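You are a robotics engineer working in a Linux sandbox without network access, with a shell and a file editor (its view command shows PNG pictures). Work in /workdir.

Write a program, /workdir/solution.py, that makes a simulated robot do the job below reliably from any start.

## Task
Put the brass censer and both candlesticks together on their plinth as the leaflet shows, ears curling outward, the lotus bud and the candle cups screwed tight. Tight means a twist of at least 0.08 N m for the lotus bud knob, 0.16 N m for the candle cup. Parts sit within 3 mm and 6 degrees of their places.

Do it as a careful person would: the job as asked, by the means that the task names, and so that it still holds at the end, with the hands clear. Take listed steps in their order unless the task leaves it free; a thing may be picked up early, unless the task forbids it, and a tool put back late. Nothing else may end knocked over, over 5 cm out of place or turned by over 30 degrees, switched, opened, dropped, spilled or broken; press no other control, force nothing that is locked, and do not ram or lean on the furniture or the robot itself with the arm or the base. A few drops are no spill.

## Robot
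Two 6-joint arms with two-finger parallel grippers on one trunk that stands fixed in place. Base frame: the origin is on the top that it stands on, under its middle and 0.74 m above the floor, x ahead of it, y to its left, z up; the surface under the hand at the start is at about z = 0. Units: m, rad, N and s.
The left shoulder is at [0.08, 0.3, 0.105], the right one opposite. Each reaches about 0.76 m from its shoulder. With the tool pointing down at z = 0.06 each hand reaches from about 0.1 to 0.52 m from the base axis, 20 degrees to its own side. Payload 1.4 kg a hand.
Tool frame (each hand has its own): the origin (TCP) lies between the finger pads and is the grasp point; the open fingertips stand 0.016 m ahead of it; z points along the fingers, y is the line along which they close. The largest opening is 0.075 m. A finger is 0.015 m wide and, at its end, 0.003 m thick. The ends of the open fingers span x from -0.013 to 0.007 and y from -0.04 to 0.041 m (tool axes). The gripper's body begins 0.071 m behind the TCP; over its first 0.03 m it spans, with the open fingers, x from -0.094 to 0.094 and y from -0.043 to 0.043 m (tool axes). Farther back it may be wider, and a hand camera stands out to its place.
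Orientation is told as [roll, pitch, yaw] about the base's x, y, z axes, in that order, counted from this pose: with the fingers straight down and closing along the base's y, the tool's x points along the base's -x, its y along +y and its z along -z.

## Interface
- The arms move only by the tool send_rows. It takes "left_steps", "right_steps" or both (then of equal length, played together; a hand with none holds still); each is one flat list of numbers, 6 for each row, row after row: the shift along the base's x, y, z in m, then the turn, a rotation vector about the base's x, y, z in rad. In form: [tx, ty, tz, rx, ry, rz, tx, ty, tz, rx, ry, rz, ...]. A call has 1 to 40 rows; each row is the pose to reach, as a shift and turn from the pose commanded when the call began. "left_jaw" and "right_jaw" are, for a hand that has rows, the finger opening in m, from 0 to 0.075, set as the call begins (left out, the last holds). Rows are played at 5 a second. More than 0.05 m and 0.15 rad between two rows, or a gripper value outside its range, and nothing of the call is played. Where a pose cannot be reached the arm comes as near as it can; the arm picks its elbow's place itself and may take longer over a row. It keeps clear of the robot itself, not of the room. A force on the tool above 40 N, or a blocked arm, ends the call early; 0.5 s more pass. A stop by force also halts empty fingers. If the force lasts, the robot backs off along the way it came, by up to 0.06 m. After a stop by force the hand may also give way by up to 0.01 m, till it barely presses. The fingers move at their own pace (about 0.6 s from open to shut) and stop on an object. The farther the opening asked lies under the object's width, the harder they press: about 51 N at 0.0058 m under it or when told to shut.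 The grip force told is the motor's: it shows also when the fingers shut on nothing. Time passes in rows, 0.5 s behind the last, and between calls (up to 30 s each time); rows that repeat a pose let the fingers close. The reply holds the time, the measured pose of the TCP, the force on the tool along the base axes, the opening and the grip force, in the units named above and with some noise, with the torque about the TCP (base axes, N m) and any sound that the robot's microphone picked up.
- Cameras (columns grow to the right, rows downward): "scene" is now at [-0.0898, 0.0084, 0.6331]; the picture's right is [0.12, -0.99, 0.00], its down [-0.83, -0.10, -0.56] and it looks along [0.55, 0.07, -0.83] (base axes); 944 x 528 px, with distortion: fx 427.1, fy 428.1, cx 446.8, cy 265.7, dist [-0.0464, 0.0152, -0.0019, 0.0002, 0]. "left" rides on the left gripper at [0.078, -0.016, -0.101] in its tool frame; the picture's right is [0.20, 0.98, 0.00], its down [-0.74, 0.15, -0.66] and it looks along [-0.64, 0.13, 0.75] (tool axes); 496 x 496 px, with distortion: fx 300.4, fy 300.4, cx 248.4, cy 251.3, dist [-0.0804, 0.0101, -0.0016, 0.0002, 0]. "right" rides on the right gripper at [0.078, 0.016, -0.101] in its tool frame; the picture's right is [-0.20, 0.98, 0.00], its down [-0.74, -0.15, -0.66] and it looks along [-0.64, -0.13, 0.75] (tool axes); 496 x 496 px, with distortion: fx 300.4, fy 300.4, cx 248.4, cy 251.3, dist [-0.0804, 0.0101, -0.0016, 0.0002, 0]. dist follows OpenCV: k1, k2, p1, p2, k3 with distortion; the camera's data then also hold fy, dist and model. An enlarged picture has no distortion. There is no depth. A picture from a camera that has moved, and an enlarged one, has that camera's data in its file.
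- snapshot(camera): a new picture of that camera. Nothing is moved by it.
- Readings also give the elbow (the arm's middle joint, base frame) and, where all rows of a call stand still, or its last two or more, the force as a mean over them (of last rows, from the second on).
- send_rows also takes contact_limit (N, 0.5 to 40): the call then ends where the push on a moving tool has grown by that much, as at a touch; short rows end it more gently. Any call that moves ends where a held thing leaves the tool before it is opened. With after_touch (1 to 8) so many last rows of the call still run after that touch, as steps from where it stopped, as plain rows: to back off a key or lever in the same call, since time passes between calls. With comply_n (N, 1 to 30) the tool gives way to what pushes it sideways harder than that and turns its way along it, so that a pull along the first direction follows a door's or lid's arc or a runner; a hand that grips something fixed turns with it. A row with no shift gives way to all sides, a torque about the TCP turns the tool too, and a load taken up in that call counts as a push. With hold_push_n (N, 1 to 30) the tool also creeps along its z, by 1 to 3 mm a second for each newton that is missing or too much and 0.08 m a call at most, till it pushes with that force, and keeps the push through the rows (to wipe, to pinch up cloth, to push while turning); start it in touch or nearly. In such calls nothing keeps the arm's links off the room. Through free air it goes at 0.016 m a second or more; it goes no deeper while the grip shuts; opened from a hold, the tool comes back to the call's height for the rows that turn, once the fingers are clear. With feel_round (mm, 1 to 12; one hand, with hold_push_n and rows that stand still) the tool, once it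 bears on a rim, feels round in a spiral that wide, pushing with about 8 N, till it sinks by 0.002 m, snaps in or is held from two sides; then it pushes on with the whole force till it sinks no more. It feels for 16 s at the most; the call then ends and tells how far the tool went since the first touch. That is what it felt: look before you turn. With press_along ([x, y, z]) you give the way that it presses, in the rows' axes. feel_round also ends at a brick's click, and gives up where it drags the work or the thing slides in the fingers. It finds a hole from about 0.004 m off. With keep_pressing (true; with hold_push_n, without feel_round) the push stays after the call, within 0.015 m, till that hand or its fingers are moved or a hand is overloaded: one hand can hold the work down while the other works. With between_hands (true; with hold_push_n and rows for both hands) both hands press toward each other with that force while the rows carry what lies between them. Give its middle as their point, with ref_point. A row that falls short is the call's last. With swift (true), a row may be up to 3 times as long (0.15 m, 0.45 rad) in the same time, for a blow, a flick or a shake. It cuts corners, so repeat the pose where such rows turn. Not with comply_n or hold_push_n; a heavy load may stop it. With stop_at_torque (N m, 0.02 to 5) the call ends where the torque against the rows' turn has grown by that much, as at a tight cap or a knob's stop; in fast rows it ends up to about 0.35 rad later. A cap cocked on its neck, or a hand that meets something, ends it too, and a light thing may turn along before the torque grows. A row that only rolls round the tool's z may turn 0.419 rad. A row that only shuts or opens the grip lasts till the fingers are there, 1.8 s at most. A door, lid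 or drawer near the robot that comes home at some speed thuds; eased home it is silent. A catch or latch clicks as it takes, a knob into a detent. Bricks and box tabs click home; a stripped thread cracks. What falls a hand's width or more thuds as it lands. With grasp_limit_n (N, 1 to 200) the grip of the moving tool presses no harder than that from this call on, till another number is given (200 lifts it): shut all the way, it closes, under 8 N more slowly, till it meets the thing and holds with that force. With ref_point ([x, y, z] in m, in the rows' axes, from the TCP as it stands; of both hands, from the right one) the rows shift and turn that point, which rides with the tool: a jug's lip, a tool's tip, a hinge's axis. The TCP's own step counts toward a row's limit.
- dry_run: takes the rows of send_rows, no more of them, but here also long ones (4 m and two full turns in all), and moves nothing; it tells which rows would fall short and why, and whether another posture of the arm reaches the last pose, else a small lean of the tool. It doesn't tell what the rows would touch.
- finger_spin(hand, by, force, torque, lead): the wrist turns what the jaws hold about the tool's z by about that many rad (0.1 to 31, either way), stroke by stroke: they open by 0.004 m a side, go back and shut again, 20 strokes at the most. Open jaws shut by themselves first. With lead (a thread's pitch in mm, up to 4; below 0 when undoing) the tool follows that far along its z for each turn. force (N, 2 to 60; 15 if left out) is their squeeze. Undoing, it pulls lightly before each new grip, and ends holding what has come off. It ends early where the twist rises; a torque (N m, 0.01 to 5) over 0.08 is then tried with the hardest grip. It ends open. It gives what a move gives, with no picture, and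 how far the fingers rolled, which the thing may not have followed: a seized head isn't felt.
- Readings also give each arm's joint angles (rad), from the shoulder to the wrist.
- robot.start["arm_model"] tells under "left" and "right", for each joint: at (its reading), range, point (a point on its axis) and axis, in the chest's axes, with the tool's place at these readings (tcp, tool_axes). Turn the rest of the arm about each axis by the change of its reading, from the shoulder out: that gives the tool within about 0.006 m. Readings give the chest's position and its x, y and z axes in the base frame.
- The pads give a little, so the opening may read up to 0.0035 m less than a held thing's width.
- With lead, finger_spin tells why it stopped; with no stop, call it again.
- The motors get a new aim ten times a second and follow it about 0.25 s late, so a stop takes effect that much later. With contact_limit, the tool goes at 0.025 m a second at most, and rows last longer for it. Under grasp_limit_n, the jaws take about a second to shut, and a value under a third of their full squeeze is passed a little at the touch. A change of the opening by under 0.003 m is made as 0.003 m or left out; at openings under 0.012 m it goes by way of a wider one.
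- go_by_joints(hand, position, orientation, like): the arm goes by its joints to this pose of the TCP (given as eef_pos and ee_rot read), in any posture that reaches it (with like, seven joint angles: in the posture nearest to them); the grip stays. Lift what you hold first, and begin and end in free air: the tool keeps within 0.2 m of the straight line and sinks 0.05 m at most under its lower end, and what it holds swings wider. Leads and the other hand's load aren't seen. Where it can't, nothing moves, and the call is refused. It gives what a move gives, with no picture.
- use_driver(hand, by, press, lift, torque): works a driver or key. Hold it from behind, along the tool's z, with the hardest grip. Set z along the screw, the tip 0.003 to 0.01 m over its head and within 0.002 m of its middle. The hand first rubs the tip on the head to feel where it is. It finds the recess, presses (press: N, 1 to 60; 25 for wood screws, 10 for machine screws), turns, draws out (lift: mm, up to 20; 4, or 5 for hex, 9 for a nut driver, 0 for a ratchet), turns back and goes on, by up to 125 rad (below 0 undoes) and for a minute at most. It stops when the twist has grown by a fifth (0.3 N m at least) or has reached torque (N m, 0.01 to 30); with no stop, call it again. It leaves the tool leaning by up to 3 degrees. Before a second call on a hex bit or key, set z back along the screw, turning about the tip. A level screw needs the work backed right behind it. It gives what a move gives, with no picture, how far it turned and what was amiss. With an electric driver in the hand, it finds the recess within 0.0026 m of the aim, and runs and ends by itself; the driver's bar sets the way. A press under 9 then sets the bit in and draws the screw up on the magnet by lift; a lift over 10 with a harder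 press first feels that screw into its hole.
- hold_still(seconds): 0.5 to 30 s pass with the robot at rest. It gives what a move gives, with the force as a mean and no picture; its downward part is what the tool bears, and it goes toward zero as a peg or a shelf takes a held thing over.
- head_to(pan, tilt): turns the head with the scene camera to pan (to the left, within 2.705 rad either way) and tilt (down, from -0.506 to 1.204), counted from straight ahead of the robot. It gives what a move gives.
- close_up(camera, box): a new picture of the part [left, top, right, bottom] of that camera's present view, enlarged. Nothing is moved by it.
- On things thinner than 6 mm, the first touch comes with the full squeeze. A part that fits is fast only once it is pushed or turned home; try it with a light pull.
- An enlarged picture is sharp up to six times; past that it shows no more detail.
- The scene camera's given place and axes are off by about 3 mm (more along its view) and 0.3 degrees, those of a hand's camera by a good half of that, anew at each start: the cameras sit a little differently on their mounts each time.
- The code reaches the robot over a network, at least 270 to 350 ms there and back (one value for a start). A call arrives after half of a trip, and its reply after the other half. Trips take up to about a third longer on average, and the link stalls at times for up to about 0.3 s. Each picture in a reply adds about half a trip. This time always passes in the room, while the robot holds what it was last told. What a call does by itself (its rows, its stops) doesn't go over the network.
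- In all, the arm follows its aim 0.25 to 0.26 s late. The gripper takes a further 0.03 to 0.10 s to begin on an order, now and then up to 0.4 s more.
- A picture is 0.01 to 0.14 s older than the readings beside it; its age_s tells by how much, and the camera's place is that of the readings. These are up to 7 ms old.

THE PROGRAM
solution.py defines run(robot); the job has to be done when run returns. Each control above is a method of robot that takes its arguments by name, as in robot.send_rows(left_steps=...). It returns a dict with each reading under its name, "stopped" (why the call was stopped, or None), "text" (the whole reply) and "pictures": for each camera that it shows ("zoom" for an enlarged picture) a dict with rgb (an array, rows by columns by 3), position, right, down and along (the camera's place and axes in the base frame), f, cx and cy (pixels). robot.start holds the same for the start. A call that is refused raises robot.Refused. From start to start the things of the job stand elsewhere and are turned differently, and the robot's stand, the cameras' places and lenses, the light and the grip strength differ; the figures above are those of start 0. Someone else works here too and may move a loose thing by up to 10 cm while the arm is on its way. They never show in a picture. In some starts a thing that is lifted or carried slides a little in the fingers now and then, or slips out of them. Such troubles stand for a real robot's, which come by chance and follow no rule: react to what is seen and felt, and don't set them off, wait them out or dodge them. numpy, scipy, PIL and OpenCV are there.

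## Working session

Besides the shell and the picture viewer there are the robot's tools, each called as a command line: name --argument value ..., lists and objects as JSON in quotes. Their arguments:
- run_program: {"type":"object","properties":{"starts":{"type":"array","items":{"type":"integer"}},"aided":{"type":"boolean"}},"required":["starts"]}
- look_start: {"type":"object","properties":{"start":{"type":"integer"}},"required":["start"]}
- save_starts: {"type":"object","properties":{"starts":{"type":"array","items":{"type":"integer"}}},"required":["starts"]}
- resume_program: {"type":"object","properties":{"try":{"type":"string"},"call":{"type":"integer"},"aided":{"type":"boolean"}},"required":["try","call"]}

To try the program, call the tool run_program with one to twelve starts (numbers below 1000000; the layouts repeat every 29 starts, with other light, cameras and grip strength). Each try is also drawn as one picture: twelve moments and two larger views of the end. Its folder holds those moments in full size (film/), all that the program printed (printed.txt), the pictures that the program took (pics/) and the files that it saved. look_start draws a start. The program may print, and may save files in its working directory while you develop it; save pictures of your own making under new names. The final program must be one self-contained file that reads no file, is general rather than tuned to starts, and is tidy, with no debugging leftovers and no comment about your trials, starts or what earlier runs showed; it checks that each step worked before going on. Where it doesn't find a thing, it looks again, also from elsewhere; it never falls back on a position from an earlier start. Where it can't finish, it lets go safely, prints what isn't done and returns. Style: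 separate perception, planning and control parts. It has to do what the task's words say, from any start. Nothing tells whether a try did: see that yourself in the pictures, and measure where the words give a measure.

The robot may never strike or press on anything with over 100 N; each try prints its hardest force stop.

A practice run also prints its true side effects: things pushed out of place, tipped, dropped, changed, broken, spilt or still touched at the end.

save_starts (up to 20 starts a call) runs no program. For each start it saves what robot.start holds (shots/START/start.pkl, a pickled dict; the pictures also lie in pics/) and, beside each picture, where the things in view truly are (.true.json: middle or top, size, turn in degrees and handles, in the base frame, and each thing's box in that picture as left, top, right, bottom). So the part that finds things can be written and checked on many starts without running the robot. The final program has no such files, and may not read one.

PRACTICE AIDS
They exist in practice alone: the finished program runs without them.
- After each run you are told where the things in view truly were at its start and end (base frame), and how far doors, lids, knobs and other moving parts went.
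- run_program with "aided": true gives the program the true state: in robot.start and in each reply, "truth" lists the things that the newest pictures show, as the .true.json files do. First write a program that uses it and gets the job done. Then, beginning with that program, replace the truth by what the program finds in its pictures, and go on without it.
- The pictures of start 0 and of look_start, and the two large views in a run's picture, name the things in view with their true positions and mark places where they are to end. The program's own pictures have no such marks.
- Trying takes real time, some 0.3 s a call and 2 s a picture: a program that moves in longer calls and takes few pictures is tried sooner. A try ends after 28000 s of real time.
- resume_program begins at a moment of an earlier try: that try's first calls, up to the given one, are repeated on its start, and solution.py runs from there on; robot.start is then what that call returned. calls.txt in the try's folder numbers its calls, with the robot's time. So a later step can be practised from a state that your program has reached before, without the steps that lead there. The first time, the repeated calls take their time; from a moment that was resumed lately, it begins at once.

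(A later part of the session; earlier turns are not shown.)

View /tmp/a.png

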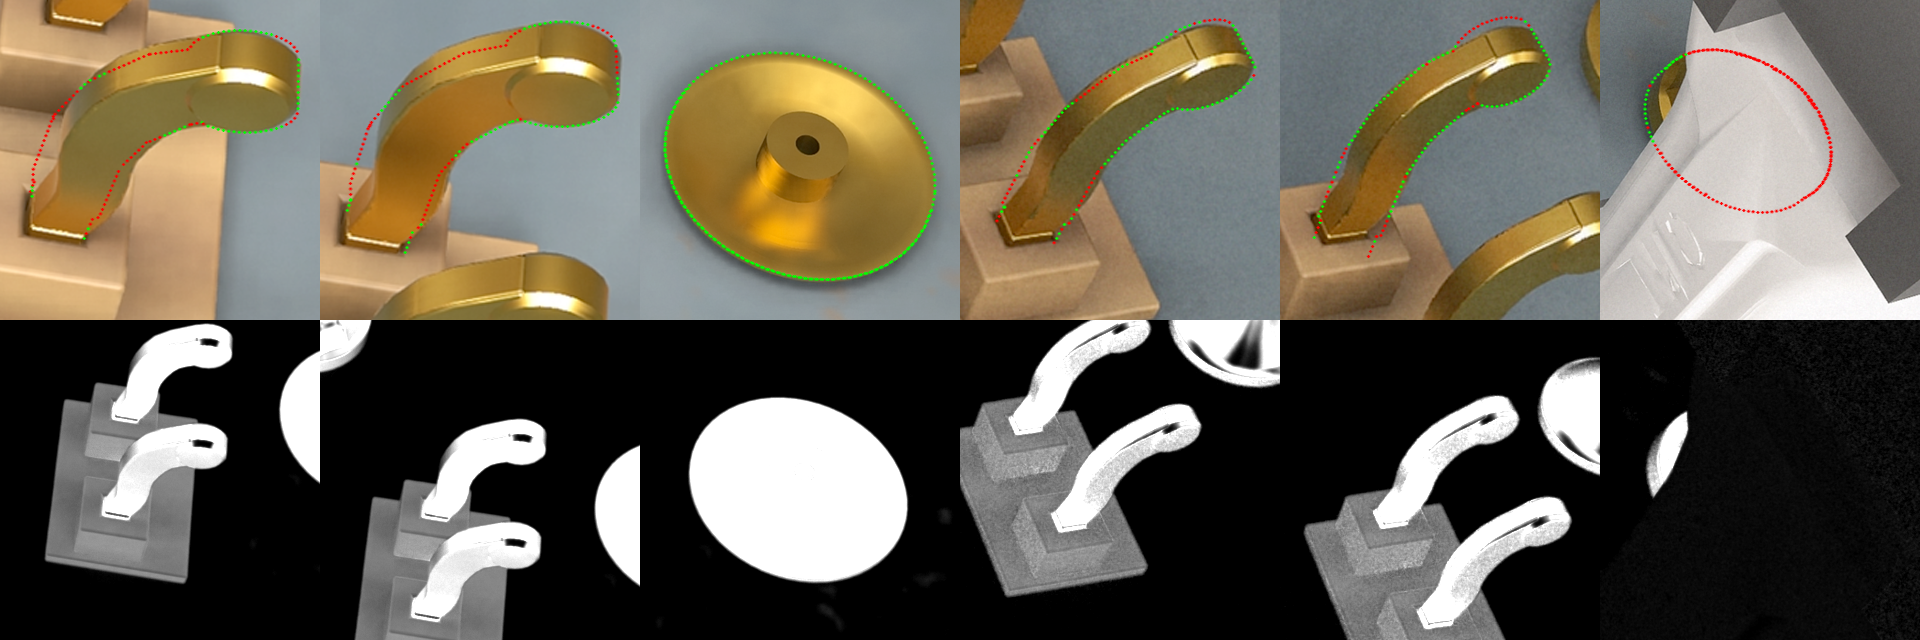

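```bash
cd /workdir; wc -l src/* dev/*; cat dev/mk.sh
```

```text
   122 src/00_head.py
   145 src/10_arm.py
   170 src/20_shapes.py
    57 src/21_parts.py
    49 src/22_hand.py
   277 src/30_view.py
   256 src/35_fit.py
   149 src/40_find.py
   234 src/50_plan.py
   195 src/60_drive.py
    14 dev/an.py
    53 dev/an2.py
    68 dev/ba.py
    29 dev/cal_test.py
    98 dev/e1.py
    24 dev/fit_test.py
    48 dev/kin.py
    63 dev/lib.py
     2 dev/mk.sh
    25 dev/off.py
    92 dev/ofl.py
    29 dev/plan_test.py
    31 dev/r1.py
    44 dev/rec.py
    45 dev/refine.py
    23 dev/s1.py
    34 dev/s2.py
    40 dev/s3.py
    25 dev/t1.py
    17 dev/t2.py
    22 dev/t3.py
    33 dev/t4.py
     8 dev/t5.py
    29 dev/tour.py
  2550 total
#!/bin/bash
cd /workdir; cat src/[0-8]*.py dev/rec.py "$@" > solution.py; python3 -m py_compile solution.py; date
```

```bash
cd /workdir; cat src/00_head.py src/10_arm.py src/20_shapes.py
```

```text
"""Assembles the brass altar set (censer and two candlesticks) on its plinth.

The file has five parts: geometry, models of the arms and the parts, perception,
planning, and control with the job itself. Lengths are in m, angles in rad, and
poses are 4x4 matrices in the base frame unless a name says otherwise.
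"""
import copy
import functools
import itertools

import cv2
import numpy as np
import scipy.sparse as sparse
from scipy.linalg import block_diag
from scipy.ndimage import distance_transform_edt
from scipy.sparse.csgraph import dijkstra
from scipy.spatial import ConvexHull
from scipy.spatial.transform import Rotation

cv2.setNumThreads(1)

MM = 1e-3
DEG = np.pi / 180
SIDES = ("left", "right")
UP = np.array([0.0, 0.0, 1.0])


class Trouble(Exception):
    """A step did not work; the message says what was seen or felt."""


# =============================================================================
# Geometry
# =============================================================================

def shift(x=0.0, y=0.0, z=0.0):
    pose = np.eye(4)
    pose[:3, 3] = x, y, z
    return pose


def turn(axis, angle):
    """Poses turned about coordinate axis 0, 1 or 2; angle may be an array."""
    angle = np.asarray(angle, float)
    pose = np.zeros(angle.shape + (4, 4))
    i, j = (axis + 1) % 3, (axis + 2) % 3
    pose[..., axis, axis] = pose[..., 3, 3] = 1
    pose[..., i, i] = pose[..., j, j] = np.cos(angle)
    pose[..., j, i] = np.sin(angle)
    pose[..., i, j] = -np.sin(angle)
    return pose


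def make_pose(rotation, position):
    pose = np.eye(4)
    pose[:3, :3], pose[:3, 3] = rotation, position
    return pose


def inverse(pose):
    out = np.zeros_like(pose)
    out[..., :3, :3] = np.swapaxes(pose[..., :3, :3], -1, -2)
    out[..., :3, 3] = -np.einsum("...ij,...j->...i", out[..., :3, :3], pose[..., :3, 3])
    out[..., 3, 3] = 1
    return out


def apply(pose, points):
    """Points (n x 3) or one point, carried by one pose or by each of many."""
    points = np.asarray(points, float)
    if points.ndim == 1:
        return pose[..., :3, :3] @ points + pose[..., :3, 3]
    return points @ np.swapaxes(pose[..., :3, :3], -1, -2) + pose[..., None, :3, 3]


def rotation_of(vector):
    return cv2.Rodrigues(np.asarray(vector, float))[0]


def nudge(pose, step):
    """The pose shifted by step[:3] and turned about its own origin by step[3:]."""
    return make_pose(rotation_of(step[3:]) @ pose[:3, :3], pose[:3, 3] + step[:3])


def difference(pose, origin):
    """The step that nudges origin onto pose."""
    spin = Rotation.from_matrix(pose[:3, :3] @ origin[:3, :3].T).as_rotvec()
    return np.r_[pose[:3, 3] - origin[:3, 3], spin]


def norm(vectors):
    return np.linalg.norm(vectors, axis=-1)


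def unit(vectors):
    return vectors / np.maximum(norm(vectors), 1e-12)[..., None]


def wrap(angle):
    return (angle + np.pi) % (2 * np.pi) - np.pi


def yaw_of(pose):
    return np.arctan2(pose[1, 0], pose[0, 0])


def lean_of(pose):
    return np.arccos(np.clip(pose[2, 2], -1, 1))


def standing(x, y, z=0.0, yaw=0.0):
    return shift(x, y, z) @ turn(2, yaw)


FINGERS_DOWN = np.diag([-1.0, 1.0, -1.0, 1.0])


def tool_pose(position, heading, tilt):
    """A tool whose fingers close level and lean from straight down toward heading."""
    return shift(*position) @ turn(2, heading) @ turn(1, -tilt) @ FINGERS_DOWN


# =============================================================================
# Models: the arms
# =============================================================================

JOINT_RANGE = np.array([[-2.583, 3.019], [-1.536, 2.059], [0.035, 3.054],
                        [-1.536, 1.536], [0.035, 3.107], [-2.059, 2.059]])
UPPER_ARM, FOREARM, FOREARM_RISE, WRIST, HAND, HAND_OFFSET = 0.264, 0.245, 0.06, 0.0739, 0.1663, 0.044
SHOULDER_HEIGHT, SHOULDER_OFFSET = 0.1051, 0.02
JOINT_AXES = (2, 1, 1, 1, 0, 2)
JOINT_STIFFNESS = np.array([80.0, 80.0, 80.0, 10.0, 10.0, 10.0])
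GRAVITY = 9.81
LINK_MASSES = ((1, 1.47, (0, 0, 0.13)), (2, 0.98, (-0.04, 0, 0.12)), (3, 0.47, (0, 0, 0.04)),
               (4, 0.40, (0, 0, 0.02)), (5, 0.70, (0.01, 0, 0.08)))


class Arm:
    """Kinematics of one arm: as its motors tell it, and with its calibrated errors.

    The errors are a small shift and turn before each joint and at the tool,
    then each joint's give under load, then each joint's backlash.
    """

    ERROR_MEAN = np.r_[np.zeros(4), -0.9, np.zeros(37), [0, 0.04, 0.07, 0.21, 0.35, 0.3],
                       [0.14, 0.1, 0.1, 0.15, 0.12, 0.1]] * DEG

    def __init__(self, side):
        self.side = side
        self.sign = 1 if side == "left" else -1
        self.base = np.array([0.06, 0.3 * self.sign, SHOULDER_HEIGHT])
        self.links = [shift(*self.base), shift(SHOULDER_OFFSET), shift(z=UPPER_ARM),
                      shift(-FOREARM_RISE, 0, FOREARM), shift(z=WRIST), shift(), shift(HAND_OFFSET, 0, HAND)]
        self.senses = np.array([-self.sign, 1, 1, 1, -self.sign, -self.sign])
        self.zeros = np.array([0, 0, 0, 0, np.pi / 2, 0])
        self.set_errors(self.ERROR_MEAN)

    @staticmethod
    def error_spread():
        links = np.tile(np.r_[[0.7 * MM] * 3, [0.25 * DEG] * 3], (7, 1))
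        links[0] = [6 * MM] * 3 + [0.7 * DEG] * 3
        links[6] = [2 * MM] * 3 + [0.7 * DEG] * 3
        for joint, axis in enumerate(JOINT_AXES):
            links[joint, 3 + axis] = 1.5 * DEG
        return np.r_[links.ravel(), np.array([1e-3, 0.02, 0.04, 0.1, 0.15, 0.1]) * DEG, [0.04 * DEG] * 6]

    def set_errors(self, errors):
        self.errors = np.array(errors)
        self.true_links = [link @ nudge(np.eye(4), step)
                           for link, step in zip(self.links, self.errors[:42].reshape(7, 6))]

    def frames(self, q, links=None):
        """Each joint's frame after its turn, then the tool's; q may be n x 6."""
        links = links or self.links
        angles = (np.asarray(q) - self.zeros) * self.senses
        frames, pose = [], np.eye(4)
        for joint, axis in enumerate(JOINT_AXES):
            pose = pose @ links[joint] @ turn(axis, angles[..., joint])
            frames.append(pose)
        return frames + [pose @ links[6]]

    def forward(self, q):
        return self.frames(q)[6]

    def backward(self, pose):
        """Joint angles for one pose or many; NaN where the arm is too short."""
        wrist = apply(pose, [-HAND_OFFSET, 0, -HAND]) - self.base
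        heading = np.arctan2(wrist[..., 1], wrist[..., 0])
        local = turn(2, -heading) @ pose
        pitch = np.arctan2(local[..., 0, 2], local[..., 2, 2]) % (2 * np.pi)
        sway = np.arcsin(np.clip(-local[..., 1, 2], -1, 1))
        rest = turn(0, -sway) @ turn(1, -pitch) @ local
        out = norm(wrist[..., :2]) - SHOULDER_OFFSET - WRIST * np.sin(pitch)
        up = wrist[..., 2] - WRIST * np.cos(pitch)
        forearm = np.hypot(FOREARM, FOREARM_RISE)
        cosine = (out ** 2 + up ** 2 - UPPER_ARM ** 2 - forearm ** 2) / (2 * UPPER_ARM * forearm)
        bend = np.where(abs(cosine) < 0.985, np.arccos(np.clip(cosine, -1, 1)), np.nan)
        shoulder = np.arctan2(out, up) - np.arctan2(forearm * np.sin(bend), UPPER_ARM + forearm * cosine)
        elbow = bend + np.arctan2(FOREARM_RISE, FOREARM)
        roll = np.arctan2(rest[..., 1, 0], rest[..., 0, 0])
        return np.stack([heading, shoulder, elbow, pitch - shoulder - elbow, sway, roll], -1) * self.senses + self.zeros

    @staticmethod
    def margin(q):
        """How far joint angles are from the nearest joint's end; negative if out of reach."""
        return np.nan_to_num(np.minimum(q - JOINT_RANGE[:, 0], JOINT_RANGE[:, 1] - q), nan=-1).min(-1)

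    def joint_lines(self, frames):
        axes = np.stack([f[..., :3, a] * s for f, a, s in zip(frames, JOINT_AXES, self.senses)], -2)
        return axes, np.stack([f[..., :3, 3] for f in frames[:6]], -2)

    def jacobian(self, q, point=None):
        """Step of the tool (or of a point on it) for each joint's turn, 6 x 6."""
        frames = self.frames(q)
        axes, origins = self.joint_lines(frames)
        point = frames[6][:3, 3] if point is None else point
        return np.r_[np.cross(axes, point - origins).T, axes.T]

    def lead(self, q, point, force, moment=0.0):
        """How far each motor's aim has to lead it, to exert a force at a point in the tool's frame."""
        frames = self.frames(q)
        axes, origins = self.joint_lines(frames)
        levers = apply(frames[6], point)[..., None, :] - origins
        moments = np.cross(levers, np.asarray(force)[..., None, :]) + moment
        return (moments * axes).sum(-1) / JOINT_STIFFNESS

    def load_terms(self, q, lag, payload):
        """Gravity's torque on each joint, and the side of its backlash that it rests on."""
        frames = self.frames(q)
        axes, origins = self.joint_lines(frames)
        torque = np.zeros(np.shape(q))
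        for link, mass, middle in LINK_MASSES + ((6, payload, (0, 0, 0)),):
            lever = apply(frames[link], middle)[..., None, :] - origins
            moments = GRAVITY * mass * (lever[..., 0] * axes[..., 1] - lever[..., 1] * axes[..., 0])
            torque[..., :link + 1] += moments[..., :link + 1]
        rest = np.tanh(torque / 0.06)
        rest[..., 0] = lag
        return torque, rest

    def true_frames(self, q, lag=0.0, payload=0.0):
        """Frames with the errors. lag (-1 to 1) is where the first joint lies in its backlash."""
        torque, rest = self.load_terms(q, lag, payload)
        return self.frames(q + self.errors[42:48] * torque + self.errors[48:] * rest, self.true_links)

    def true_pose(self, q, lag=0.0, payload=0.0):
        return self.true_frames(q, lag, payload)[6]

    def solve(self, pose, lag=0.0, payload=0.0, rounds=4):
        """Motor angles that truly bring the tool to one pose or many; NaN if none do."""
        q = goal = self.backward(pose)
        for _ in range(rounds):
            q = q + wrap(goal - self.backward(self.true_pose(q, lag, payload)))
        return q

    def error_jacobian(self, q, lag, point):
        """Step of a point on the tool for each of the error terms."""
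        frames = self.true_frames(q, lag)
        columns = []
        for parent, link in zip([np.eye(4)] + frames[:6], self.true_links):
            frame = parent @ link
            axes = parent[:3, :3].T
            columns += [np.c_[axes, np.zeros((3, 3))], np.c_[np.cross(axes, point - frame[:3, 3]), axes]]
        by_joint = self.jacobian(q, point).T
        columns += [by_joint * term[:, None] for term in self.load_terms(q, lag, 0.0)]
        return np.vstack(columns).T


# =============================================================================
# Models: the parts and the gripper
# =============================================================================

class Piece:
    """A convex piece of a shape.

    look names its material. give tells how far (as a share of its radius) its
    outline may lie inside the model, as on flutes; None keeps it out of fits.
    """

    def __init__(self, corners, look="brass", give=0.0, round_=False):
        self.corners, self.look, self.give, self.round = np.asarray(corners, float), look, give, round_

    def planes(self):
        return np.unique(ConvexHull(self.corners).equations.round(7), axis=0)

    def distance(self, points):
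        """At least how far points are from the piece; negative inside it."""
        return (points @ self.planes[:, :3].T + self.planes[:, 3]).max(-1)

    def skin(self, gap):
        """Points about gap apart all over the surface."""
        points = [self.corners]
        for a, b, c in self.corners[ConvexHull(self.corners).simplices]:
            steps = int(2 * norm(np.array([b - a, c - b, a - c])).max() / gap) + 1
            i, j = np.tril_indices(steps + 1)
            points.append(a + np.outer(i / steps, b - a) + np.outer(j / steps, c - b))
        points = np.concatenate(points)
        kept = np.unique(np.round(points / gap).astype(int), axis=0, return_index=True)[1]
        return points[np.union1d(kept, np.arange(8 * (len(self.corners) <= 16)))]


def lathe(profile, look="brass", give=0.0, sides=40):
    """Pieces of a body of revolution from its (radius, height) corners in mm."""
    angles = np.arange(sides) * 2 * np.pi / sides
    rings = [np.c_[r * np.cos(angles), r * np.sin(angles), np.full(sides, z)] * MM for r, z in profile]
    return [Piece(np.r_[a, b], look, give, True) for a, b in zip(rings, rings[1:]) if a[0, 2] != b[0, 2]]


def block(xs, ys, zs, look="brass", give=0.0):
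    """A box from its spans in mm; a single number is a span centred on zero."""
    spans = [(-s / 2, s / 2) if np.isscalar(s) else s for s in (xs, ys, zs)]
    return [Piece(np.array(list(itertools.product(*spans))) * MM, look, give)]


def plate(outline, thickness):
    """A convex outline of (x, z) corners in mm, made thick along y."""
    return [Piece(np.array([(x, y, z) for x, z in outline for y in (-thickness / 2, thickness / 2)]) * MM)]


class Shape:
    """A rigid thing. Its origin is the middle of its underside and z is its axis.

    period is the turn about z after which it looks the same; 0 if it is round.
    """

    def __init__(self, name, pieces, period=0.0, mass=0.0, holds=(), gap=6 * MM):
        self.name, self.pieces, self.period, self.mass, self.holds, self.gap = name, pieces, period, mass, holds, gap
        self.corners = np.concatenate([piece.corners for piece in pieces])
        self.low, self.high = self.corners.min(0), self.corners.max(0)
        self.middle = (self.low + self.high) / 2
        self.radius = norm(self.corners - self.middle).max()
        self.box = np.array(list(itertools.product(*zip(self.low, self.high))))
        self.look = pieces[0].look

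    def centre(self):
        """About where its weight acts."""
        return np.average([piece.corners.mean(0) for piece in self.pieces], 0,
                          [ConvexHull(piece.corners).volume for piece in self.pieces])

    def rests(self):
        """The different poses in which it can lie on a level top, its centre over the origin."""
        arms = self.corners - self.centre
        rocking = rotation_of([0.02, 0.03, 0.01]) @ np.array(list(itertools.product((-1, 1), repeat=3))).T * 1.5 * DEG
        downs = []
        for down in sorted(ConvexHull(self.corners).equations[:, :3], key=lambda normal: normal[2]):
            twins = down * [[1, 1, 1], [-1, -1, 1] if self.period == np.pi else [1, 1, 1]]
            known = any(abs(other[2] - down[2]) < 0.1 if self.period == 0 else (twins @ other).max() > 0.95
                        for other in downs)
            if not known and (arms @ unit(down + rocking.T).T).max(0).min() > (arms @ down).max() - 0.01 * MM:
                downs.append(down)
        return [make_pose(Rotation.align_vectors([-UP], [down])[0].as_matrix(), UP * (arms @ down).max())
                @ shift(*-self.centre) for down in downs]

    def turned(self, rest, step):
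        """A rest turned about the vertical in steps, through all the ways in which it looks different."""
        span = self.period if abs(rest[2, 2]) > 0.999 else 2 * np.pi
        return turn(2, np.arange(0, max(span - 1e-6, 1e-6), step)) @ rest

    def field(self):
        """Distances to the shape on a grid around it: first corner, cell size, values."""
        cell = max(1.25 * MM, (np.prod(self.high - self.low + 0.03) / 3e5) ** (1 / 3))
        corner = self.low - 0.015
        filled = np.zeros(np.ceil((self.high + 0.015 - corner) / cell).astype(int) + 1, bool)
        for piece in self.pieces:
            spans = tuple(slice(int(a), int(b) + 2) for a, b in
                          zip((piece.corners.min(0) - corner) / cell, (piece.corners.max(0) - corner) / cell))
            points = np.moveaxis(np.mgrid[spans], 0, -1) * cell + corner
            filled[spans] |= piece.distance(points) < 0.4 * cell
        return corner, cell, (distance_transform_edt(~filled) * cell).astype(np.float32)

    def distance(self, points):
        """How far points in the shape's frame are from it."""
        if len(self.pieces) <= 2 and not self.pieces[0].round:
            return np.min([piece.distance(points) for piece in self.pieces], 0)
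        corner, cell, values = self.field
        place = (points - corner) / cell
        within = np.clip(place, 0, np.array(values.shape) - 1)
        index = (within + 0.5).astype(int)
        return np.hypot(values[index[..., 0], index[..., 1], index[..., 2]], norm(place - within) * cell)

    def clusters(self):
        """The surface as groups of points: (middle, radius, points) for each."""
        groups = [piece.skin(self.gap) for piece in self.pieces]
        if self.holds:
            groups = [np.concatenate(groups)]
        return [(g.mean(0), norm(g - g.mean(0)).max(), g) for g in groups]

    def grasps(self):
        """Tool poses in the shape's frame, by hold, lean and azimuth; NaN where a hold has none."""
        return np.array([hold.tool_poses() for hold in self.holds])


LEANS = np.arange(-127.5, 136, 7.5) * DEG
AZIMUTHS = np.arange(24) * 15 * DEG
FINGER_END = 15.5 * MM


class Hold:
    """A place to grip a shape, in mm.

    point lies midway between the two pads, which are width apart. The fingers' ends
    reach depth below it. every is the turn (degrees) between the azimuths that fit.
    """

    def __init__(self, point, width, depth, every=15, first=0, cost=0.0):
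        self.point, self.width, self.depth = np.array(point) * MM, width * MM, depth * MM
        self.fits = (np.round(AZIMUTHS / DEG) - first) % every == 0
        self.cost = cost

    def tool_pose(self, lean, azimuth):
        """The tool in the shape's frame, leaning from the shape's axis toward azimuth."""
        pad = shift((self.depth - 6 * MM) * np.sin(lean), 0,
                    max(self.depth * np.cos(lean), min(self.depth, 7 * MM)) - FINGER_END)
        return shift(*self.point) @ turn(2, azimuth) @ turn(1, -lean) @ FINGERS_DOWN @ pad

    def tool_poses(self):
        poses = np.array([self.tool_pose(lean, AZIMUTHS) for lean in LEANS])
        poses[:, ~self.fits] = np.nan
        return poses


def ear_pieces(spine, boss):
    """The ear's bar along a spine of (x, z, half width) in mm, with its round boss."""
    spine = np.array(spine, float)
    along = unit(np.gradient(spine[:, :2], axis=0))
    across = np.c_[along[:, 1], -along[:, 0]] * spine[:, 2:]
    pairs = np.stack([spine[:, :2] - across, spine[:, :2] + across], 1)
    angles = np.arange(24) * np.pi / 12
    disc = np.c_[boss[0] + boss[2] * np.cos(angles), boss[1] + boss[2] * np.sin(angles)]
    return sum((plate(np.r_[a, b], boss[3]) for a, b in zip(pairs, pairs[1:])), []) + plate(disc, boss[4])
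```

```bash
cd /workdir; cat src/21_parts.py src/22_hand.py
```

```text
def rounded_board(length, width, bottom, top, radius):
    layers = ((0, 2, 1), (2, 0, 1), (2, 2, 0), (0.85, 0.85, 0.42))
    corners = [block(length - a * radius, width - b * radius, (bottom + c * radius, top - c * radius))[0].corners
               for a, b, c in layers]
    return [Piece(np.concatenate(corners), "wood")]


PLINTH_TOP = 20.5 * MM
RING_OFFSET = 131.7 * MM
SOCKET_OFFSET = 52.5 * MM

PLINTH = Shape("plinth", rounded_board(360, 110, 8, 20.5, 2.3) + block(334, 70, (20.5, 25), "wood", None), np.pi)
STAND = Shape("censer stand",
              block(80, 56, (0, 7.5)) + block(66.8, 44.6, (7.5, 12.5))
              + lathe([(20.4, 12.5), (13.3, 22), (12, 28), (13.9, 36), (22, 43), (22, 45)]) + block(23.8, 13.4, (45, 55)),
              np.pi, 0.37, [Hold((0, 0, 44), 44, 13)])
BOWL = Shape("censer bowl",
             block(37, 31, (0, 10))
             + lathe([(21, 10), (27.1, 15), (35.8, 20), (42.4, 31), (43.5, 38), (42.6, 47), (35.4, 58), (25, 65)], give=0.02)
             + lathe([(27.9, 65), (27.9, 75)]) + block((43, 61.4), 15.7, (28, 51.5)) + block((-61.4, -43), 15.7, (28, 51.5)),
             np.pi, 0.55, [Hold((0, 0, 70), 55.8, 3.5)])
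LID = Shape("censer lid",
            lathe([(23, 0), (23, 7), (28.5, 7), (28.5, 15)])
            + lathe([(28.5, 15), (24.6, 20.4), (19.3, 26.4), (14.9, 30.3), (10, 32)], give=0.02)
            + lathe([(10, 32), (10, 35), (3, 35), (3, 42), (2, 43)]),
            0, 0.15, [Hold((0, 0, 11), 57, 4)])
KNOB = Shape("lotus bud",
             lathe([(10.5, 0), (10.5, 3), (7, 6), (7, 9)])
             + lathe([(7, 9), (11.4, 14), (12, 19), (10.2, 27), (5, 35), (0.9, 40)], give=0.04),
             0, 0.05, [Hold((0, 0, 18), 24, 8)])
EAR = Shape("censer ear",
            block(10, 8, (0, 23))
            + ear_pieces([(0, 23, 6), (0, 45, 6), (3, 58, 6), (10, 69, 6), (19, 75, 5)], (21, 75, 9, 8, 10)),
            2 * np.pi, 0.06, [Hold((0, 0, 34), 8, 7, 180), Hold((2, 0, 55), 8, 9, 180), Hold((21, 0, 75), 10, 8, 180),
                              Hold((0, 0, 34), 12, 5, 180, 90, 0.3), Hold((0.5, 0, 46), 12, 5, 180, 90, 0.2),
                              Hold((0.5, 0, 46), 12, 2, 180, 90, 0.6)])
FOOT = Shape("candlestick foot",
             lathe([(29.2, 0), (29.2, 6.2), (11.4, 24.5), (11.4, 35.7)])
             + lathe([(3, 35.7), (3, 147), (2, 148)], "steel"),
             0, 0.27, [Hold((0, 0, 85), 6, 12), Hold((0, 0, 105), 6, 12, cost=0.2), Hold((0, 0, 30), 23, 4, cost=0.5)])
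STEM = Shape("fluted stem",
             lathe([(13.5, 0), (13.5, 3), (10.2, 5.8)])
             + lathe([(10.2, 5.8), (16.5, 12), (17.8, 18), (17.4, 24), (14.6, 31), (9.4, 40.8)], give=0.03)
             + lathe([(9.4, 40.8), (9.4, 44.4), (12, 47), (12, 50)]),
             0, 0.16, [Hold((0, 0, 48.5), 24, 9), Hold((0, 0, 20), 35.6, 7, cost=0.6)])
PAN = Shape("drip pan", lathe([(12, 0), (40, 3.3), (40, 5), (11.5, 5), (11.5, 16)]),
            0, 0.15, [Hold((0, 0, 11), 23, 4)])
NECK = Shape("plain neck",
             lathe([(12.5, 0), (12.5, 3), (8.5, 6), (8.5, 16), (11.5, 19), (8.5, 22), (8.5, 32), (12.5, 35), (12.5, 38)]),
             0, 0.08, [Hold((0, 0, 36.5), 25, 13), Hold((0, 0, 21), 24, 7, cost=0.6)])
CUP = Shape("candle cup", lathe([(11.5, 0), (11.5, 3), (9, 5), (9, 8.5), (13.5, 13.5), (13.7, 28), (17, 32), (17, 34)]),
            0, 0.08, [Hold((0, 0, 33), 34, 12), Hold((0, 0, 26), 33, 7, cost=0.6)])
EAR_POST = Shape("ear block", block(56, 32, (0, 5), "wood") + block(25, 24, (5, 26), "wood"), np.pi)
POST = Shape("camera post", lathe([(62, 0), (62, 30)], "robot", None, 12) + block((-70, 35), 70, (30, 700), "robot", None))
PARTS = (STAND, BOWL, LID, KNOB, EAR, FOOT, STEM, PAN, NECK, CUP)


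def solid(*layers):
    """A convex grey piece from layers of (z, x span, y span) in mm."""
    return [Piece(np.array([(x, y, z) for z, xs, ys in layers for x in xs for y in ys]) * MM, "robot", None)]


def strut(start, end, width):
    """A square bar between two points in mm."""
    along = unit(np.subtract(end, start))
    across = unit(np.cross(along, [0.1, 1, 0.1]))
    spokes = np.array([across, np.cross(along, across)]) * width / 2
    corners = [tip + a * spokes[0] + b * spokes[1] for tip in (start, end) for a in (-1, 1) for b in (-1, 1)]
    return [Piece(np.array(corners) * MM, "robot", None)]


def finger(sign):
    """One finger in the tool's frame with the jaws shut."""
    def out(thickness):
        return 0, sign * thickness
    pieces = (solid((15, (-6, 6.5), out(3)), (-20, (-35, 6.5), out(14)))
              + solid((-20, (-35, 6.5), out(14)), (-42, (-60, 6.5), out(21)))
              + solid((-42, (-60, 6.5), out(21)), (-57, (-98, 6.5), out(27)), (-66, (-98, 6.5), out(27))))
    return Shape("finger", pieces, gap=5 * MM)


def palm(sign):
    """The gripper's body, with the camera on its bracket, in the tool's frame."""
    lens = np.array([78, -16 * sign, -101])
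    back = lens + 12 * np.array([0.64, -0.13 * sign, -0.75])
    motor = lathe([(30, -200), (30, -95)], "robot", None, 12)[0]
    motor.corners[:, 0] -= HAND_OFFSET
    return Shape("palm", solid((-60, (-100, 7), (-43, 43)), (-95, (-95, 3), (-43, 43))) + [motor]
                 + strut(lens, 2 * back - lens, 24) + strut(back, np.array([-20, 0, -125]), 10), gap=9 * MM)


FINGERS = {sign: finger(sign) for sign in (-1, 1)}
PALMS = {"left": palm(1), "right": palm(-1)}
LIMBS = [Shape(name, pieces, gap=20 * MM) for name, pieces in (
    ("shoulder", strut([10, 0, -100], [10, 0, 40], 85)),
    ("upper arm", strut([0, 0, -30], [0, 0, 295], 75)),
    ("forearm", strut([-20, 0, -20], [-60, 0, 60], 90) + strut([-60, 0, 30], [-60, 0, 275], 62)),
    ("wrist", strut([0, 0, -32], [0, 0, 105], 70)))]


def robot_bodies(side, frames, width):
    """The bodies of one arm at these joint frames and jaw opening."""
    return ([Body(FINGERS[sign], frames[6] @ shift(y=sign * width / 2)) for sign in (-1, 1)]
            + [Body(PALMS[side], frames[6])] + [Body(shape, frame) for shape, frame in zip(LIMBS, frames)])
```

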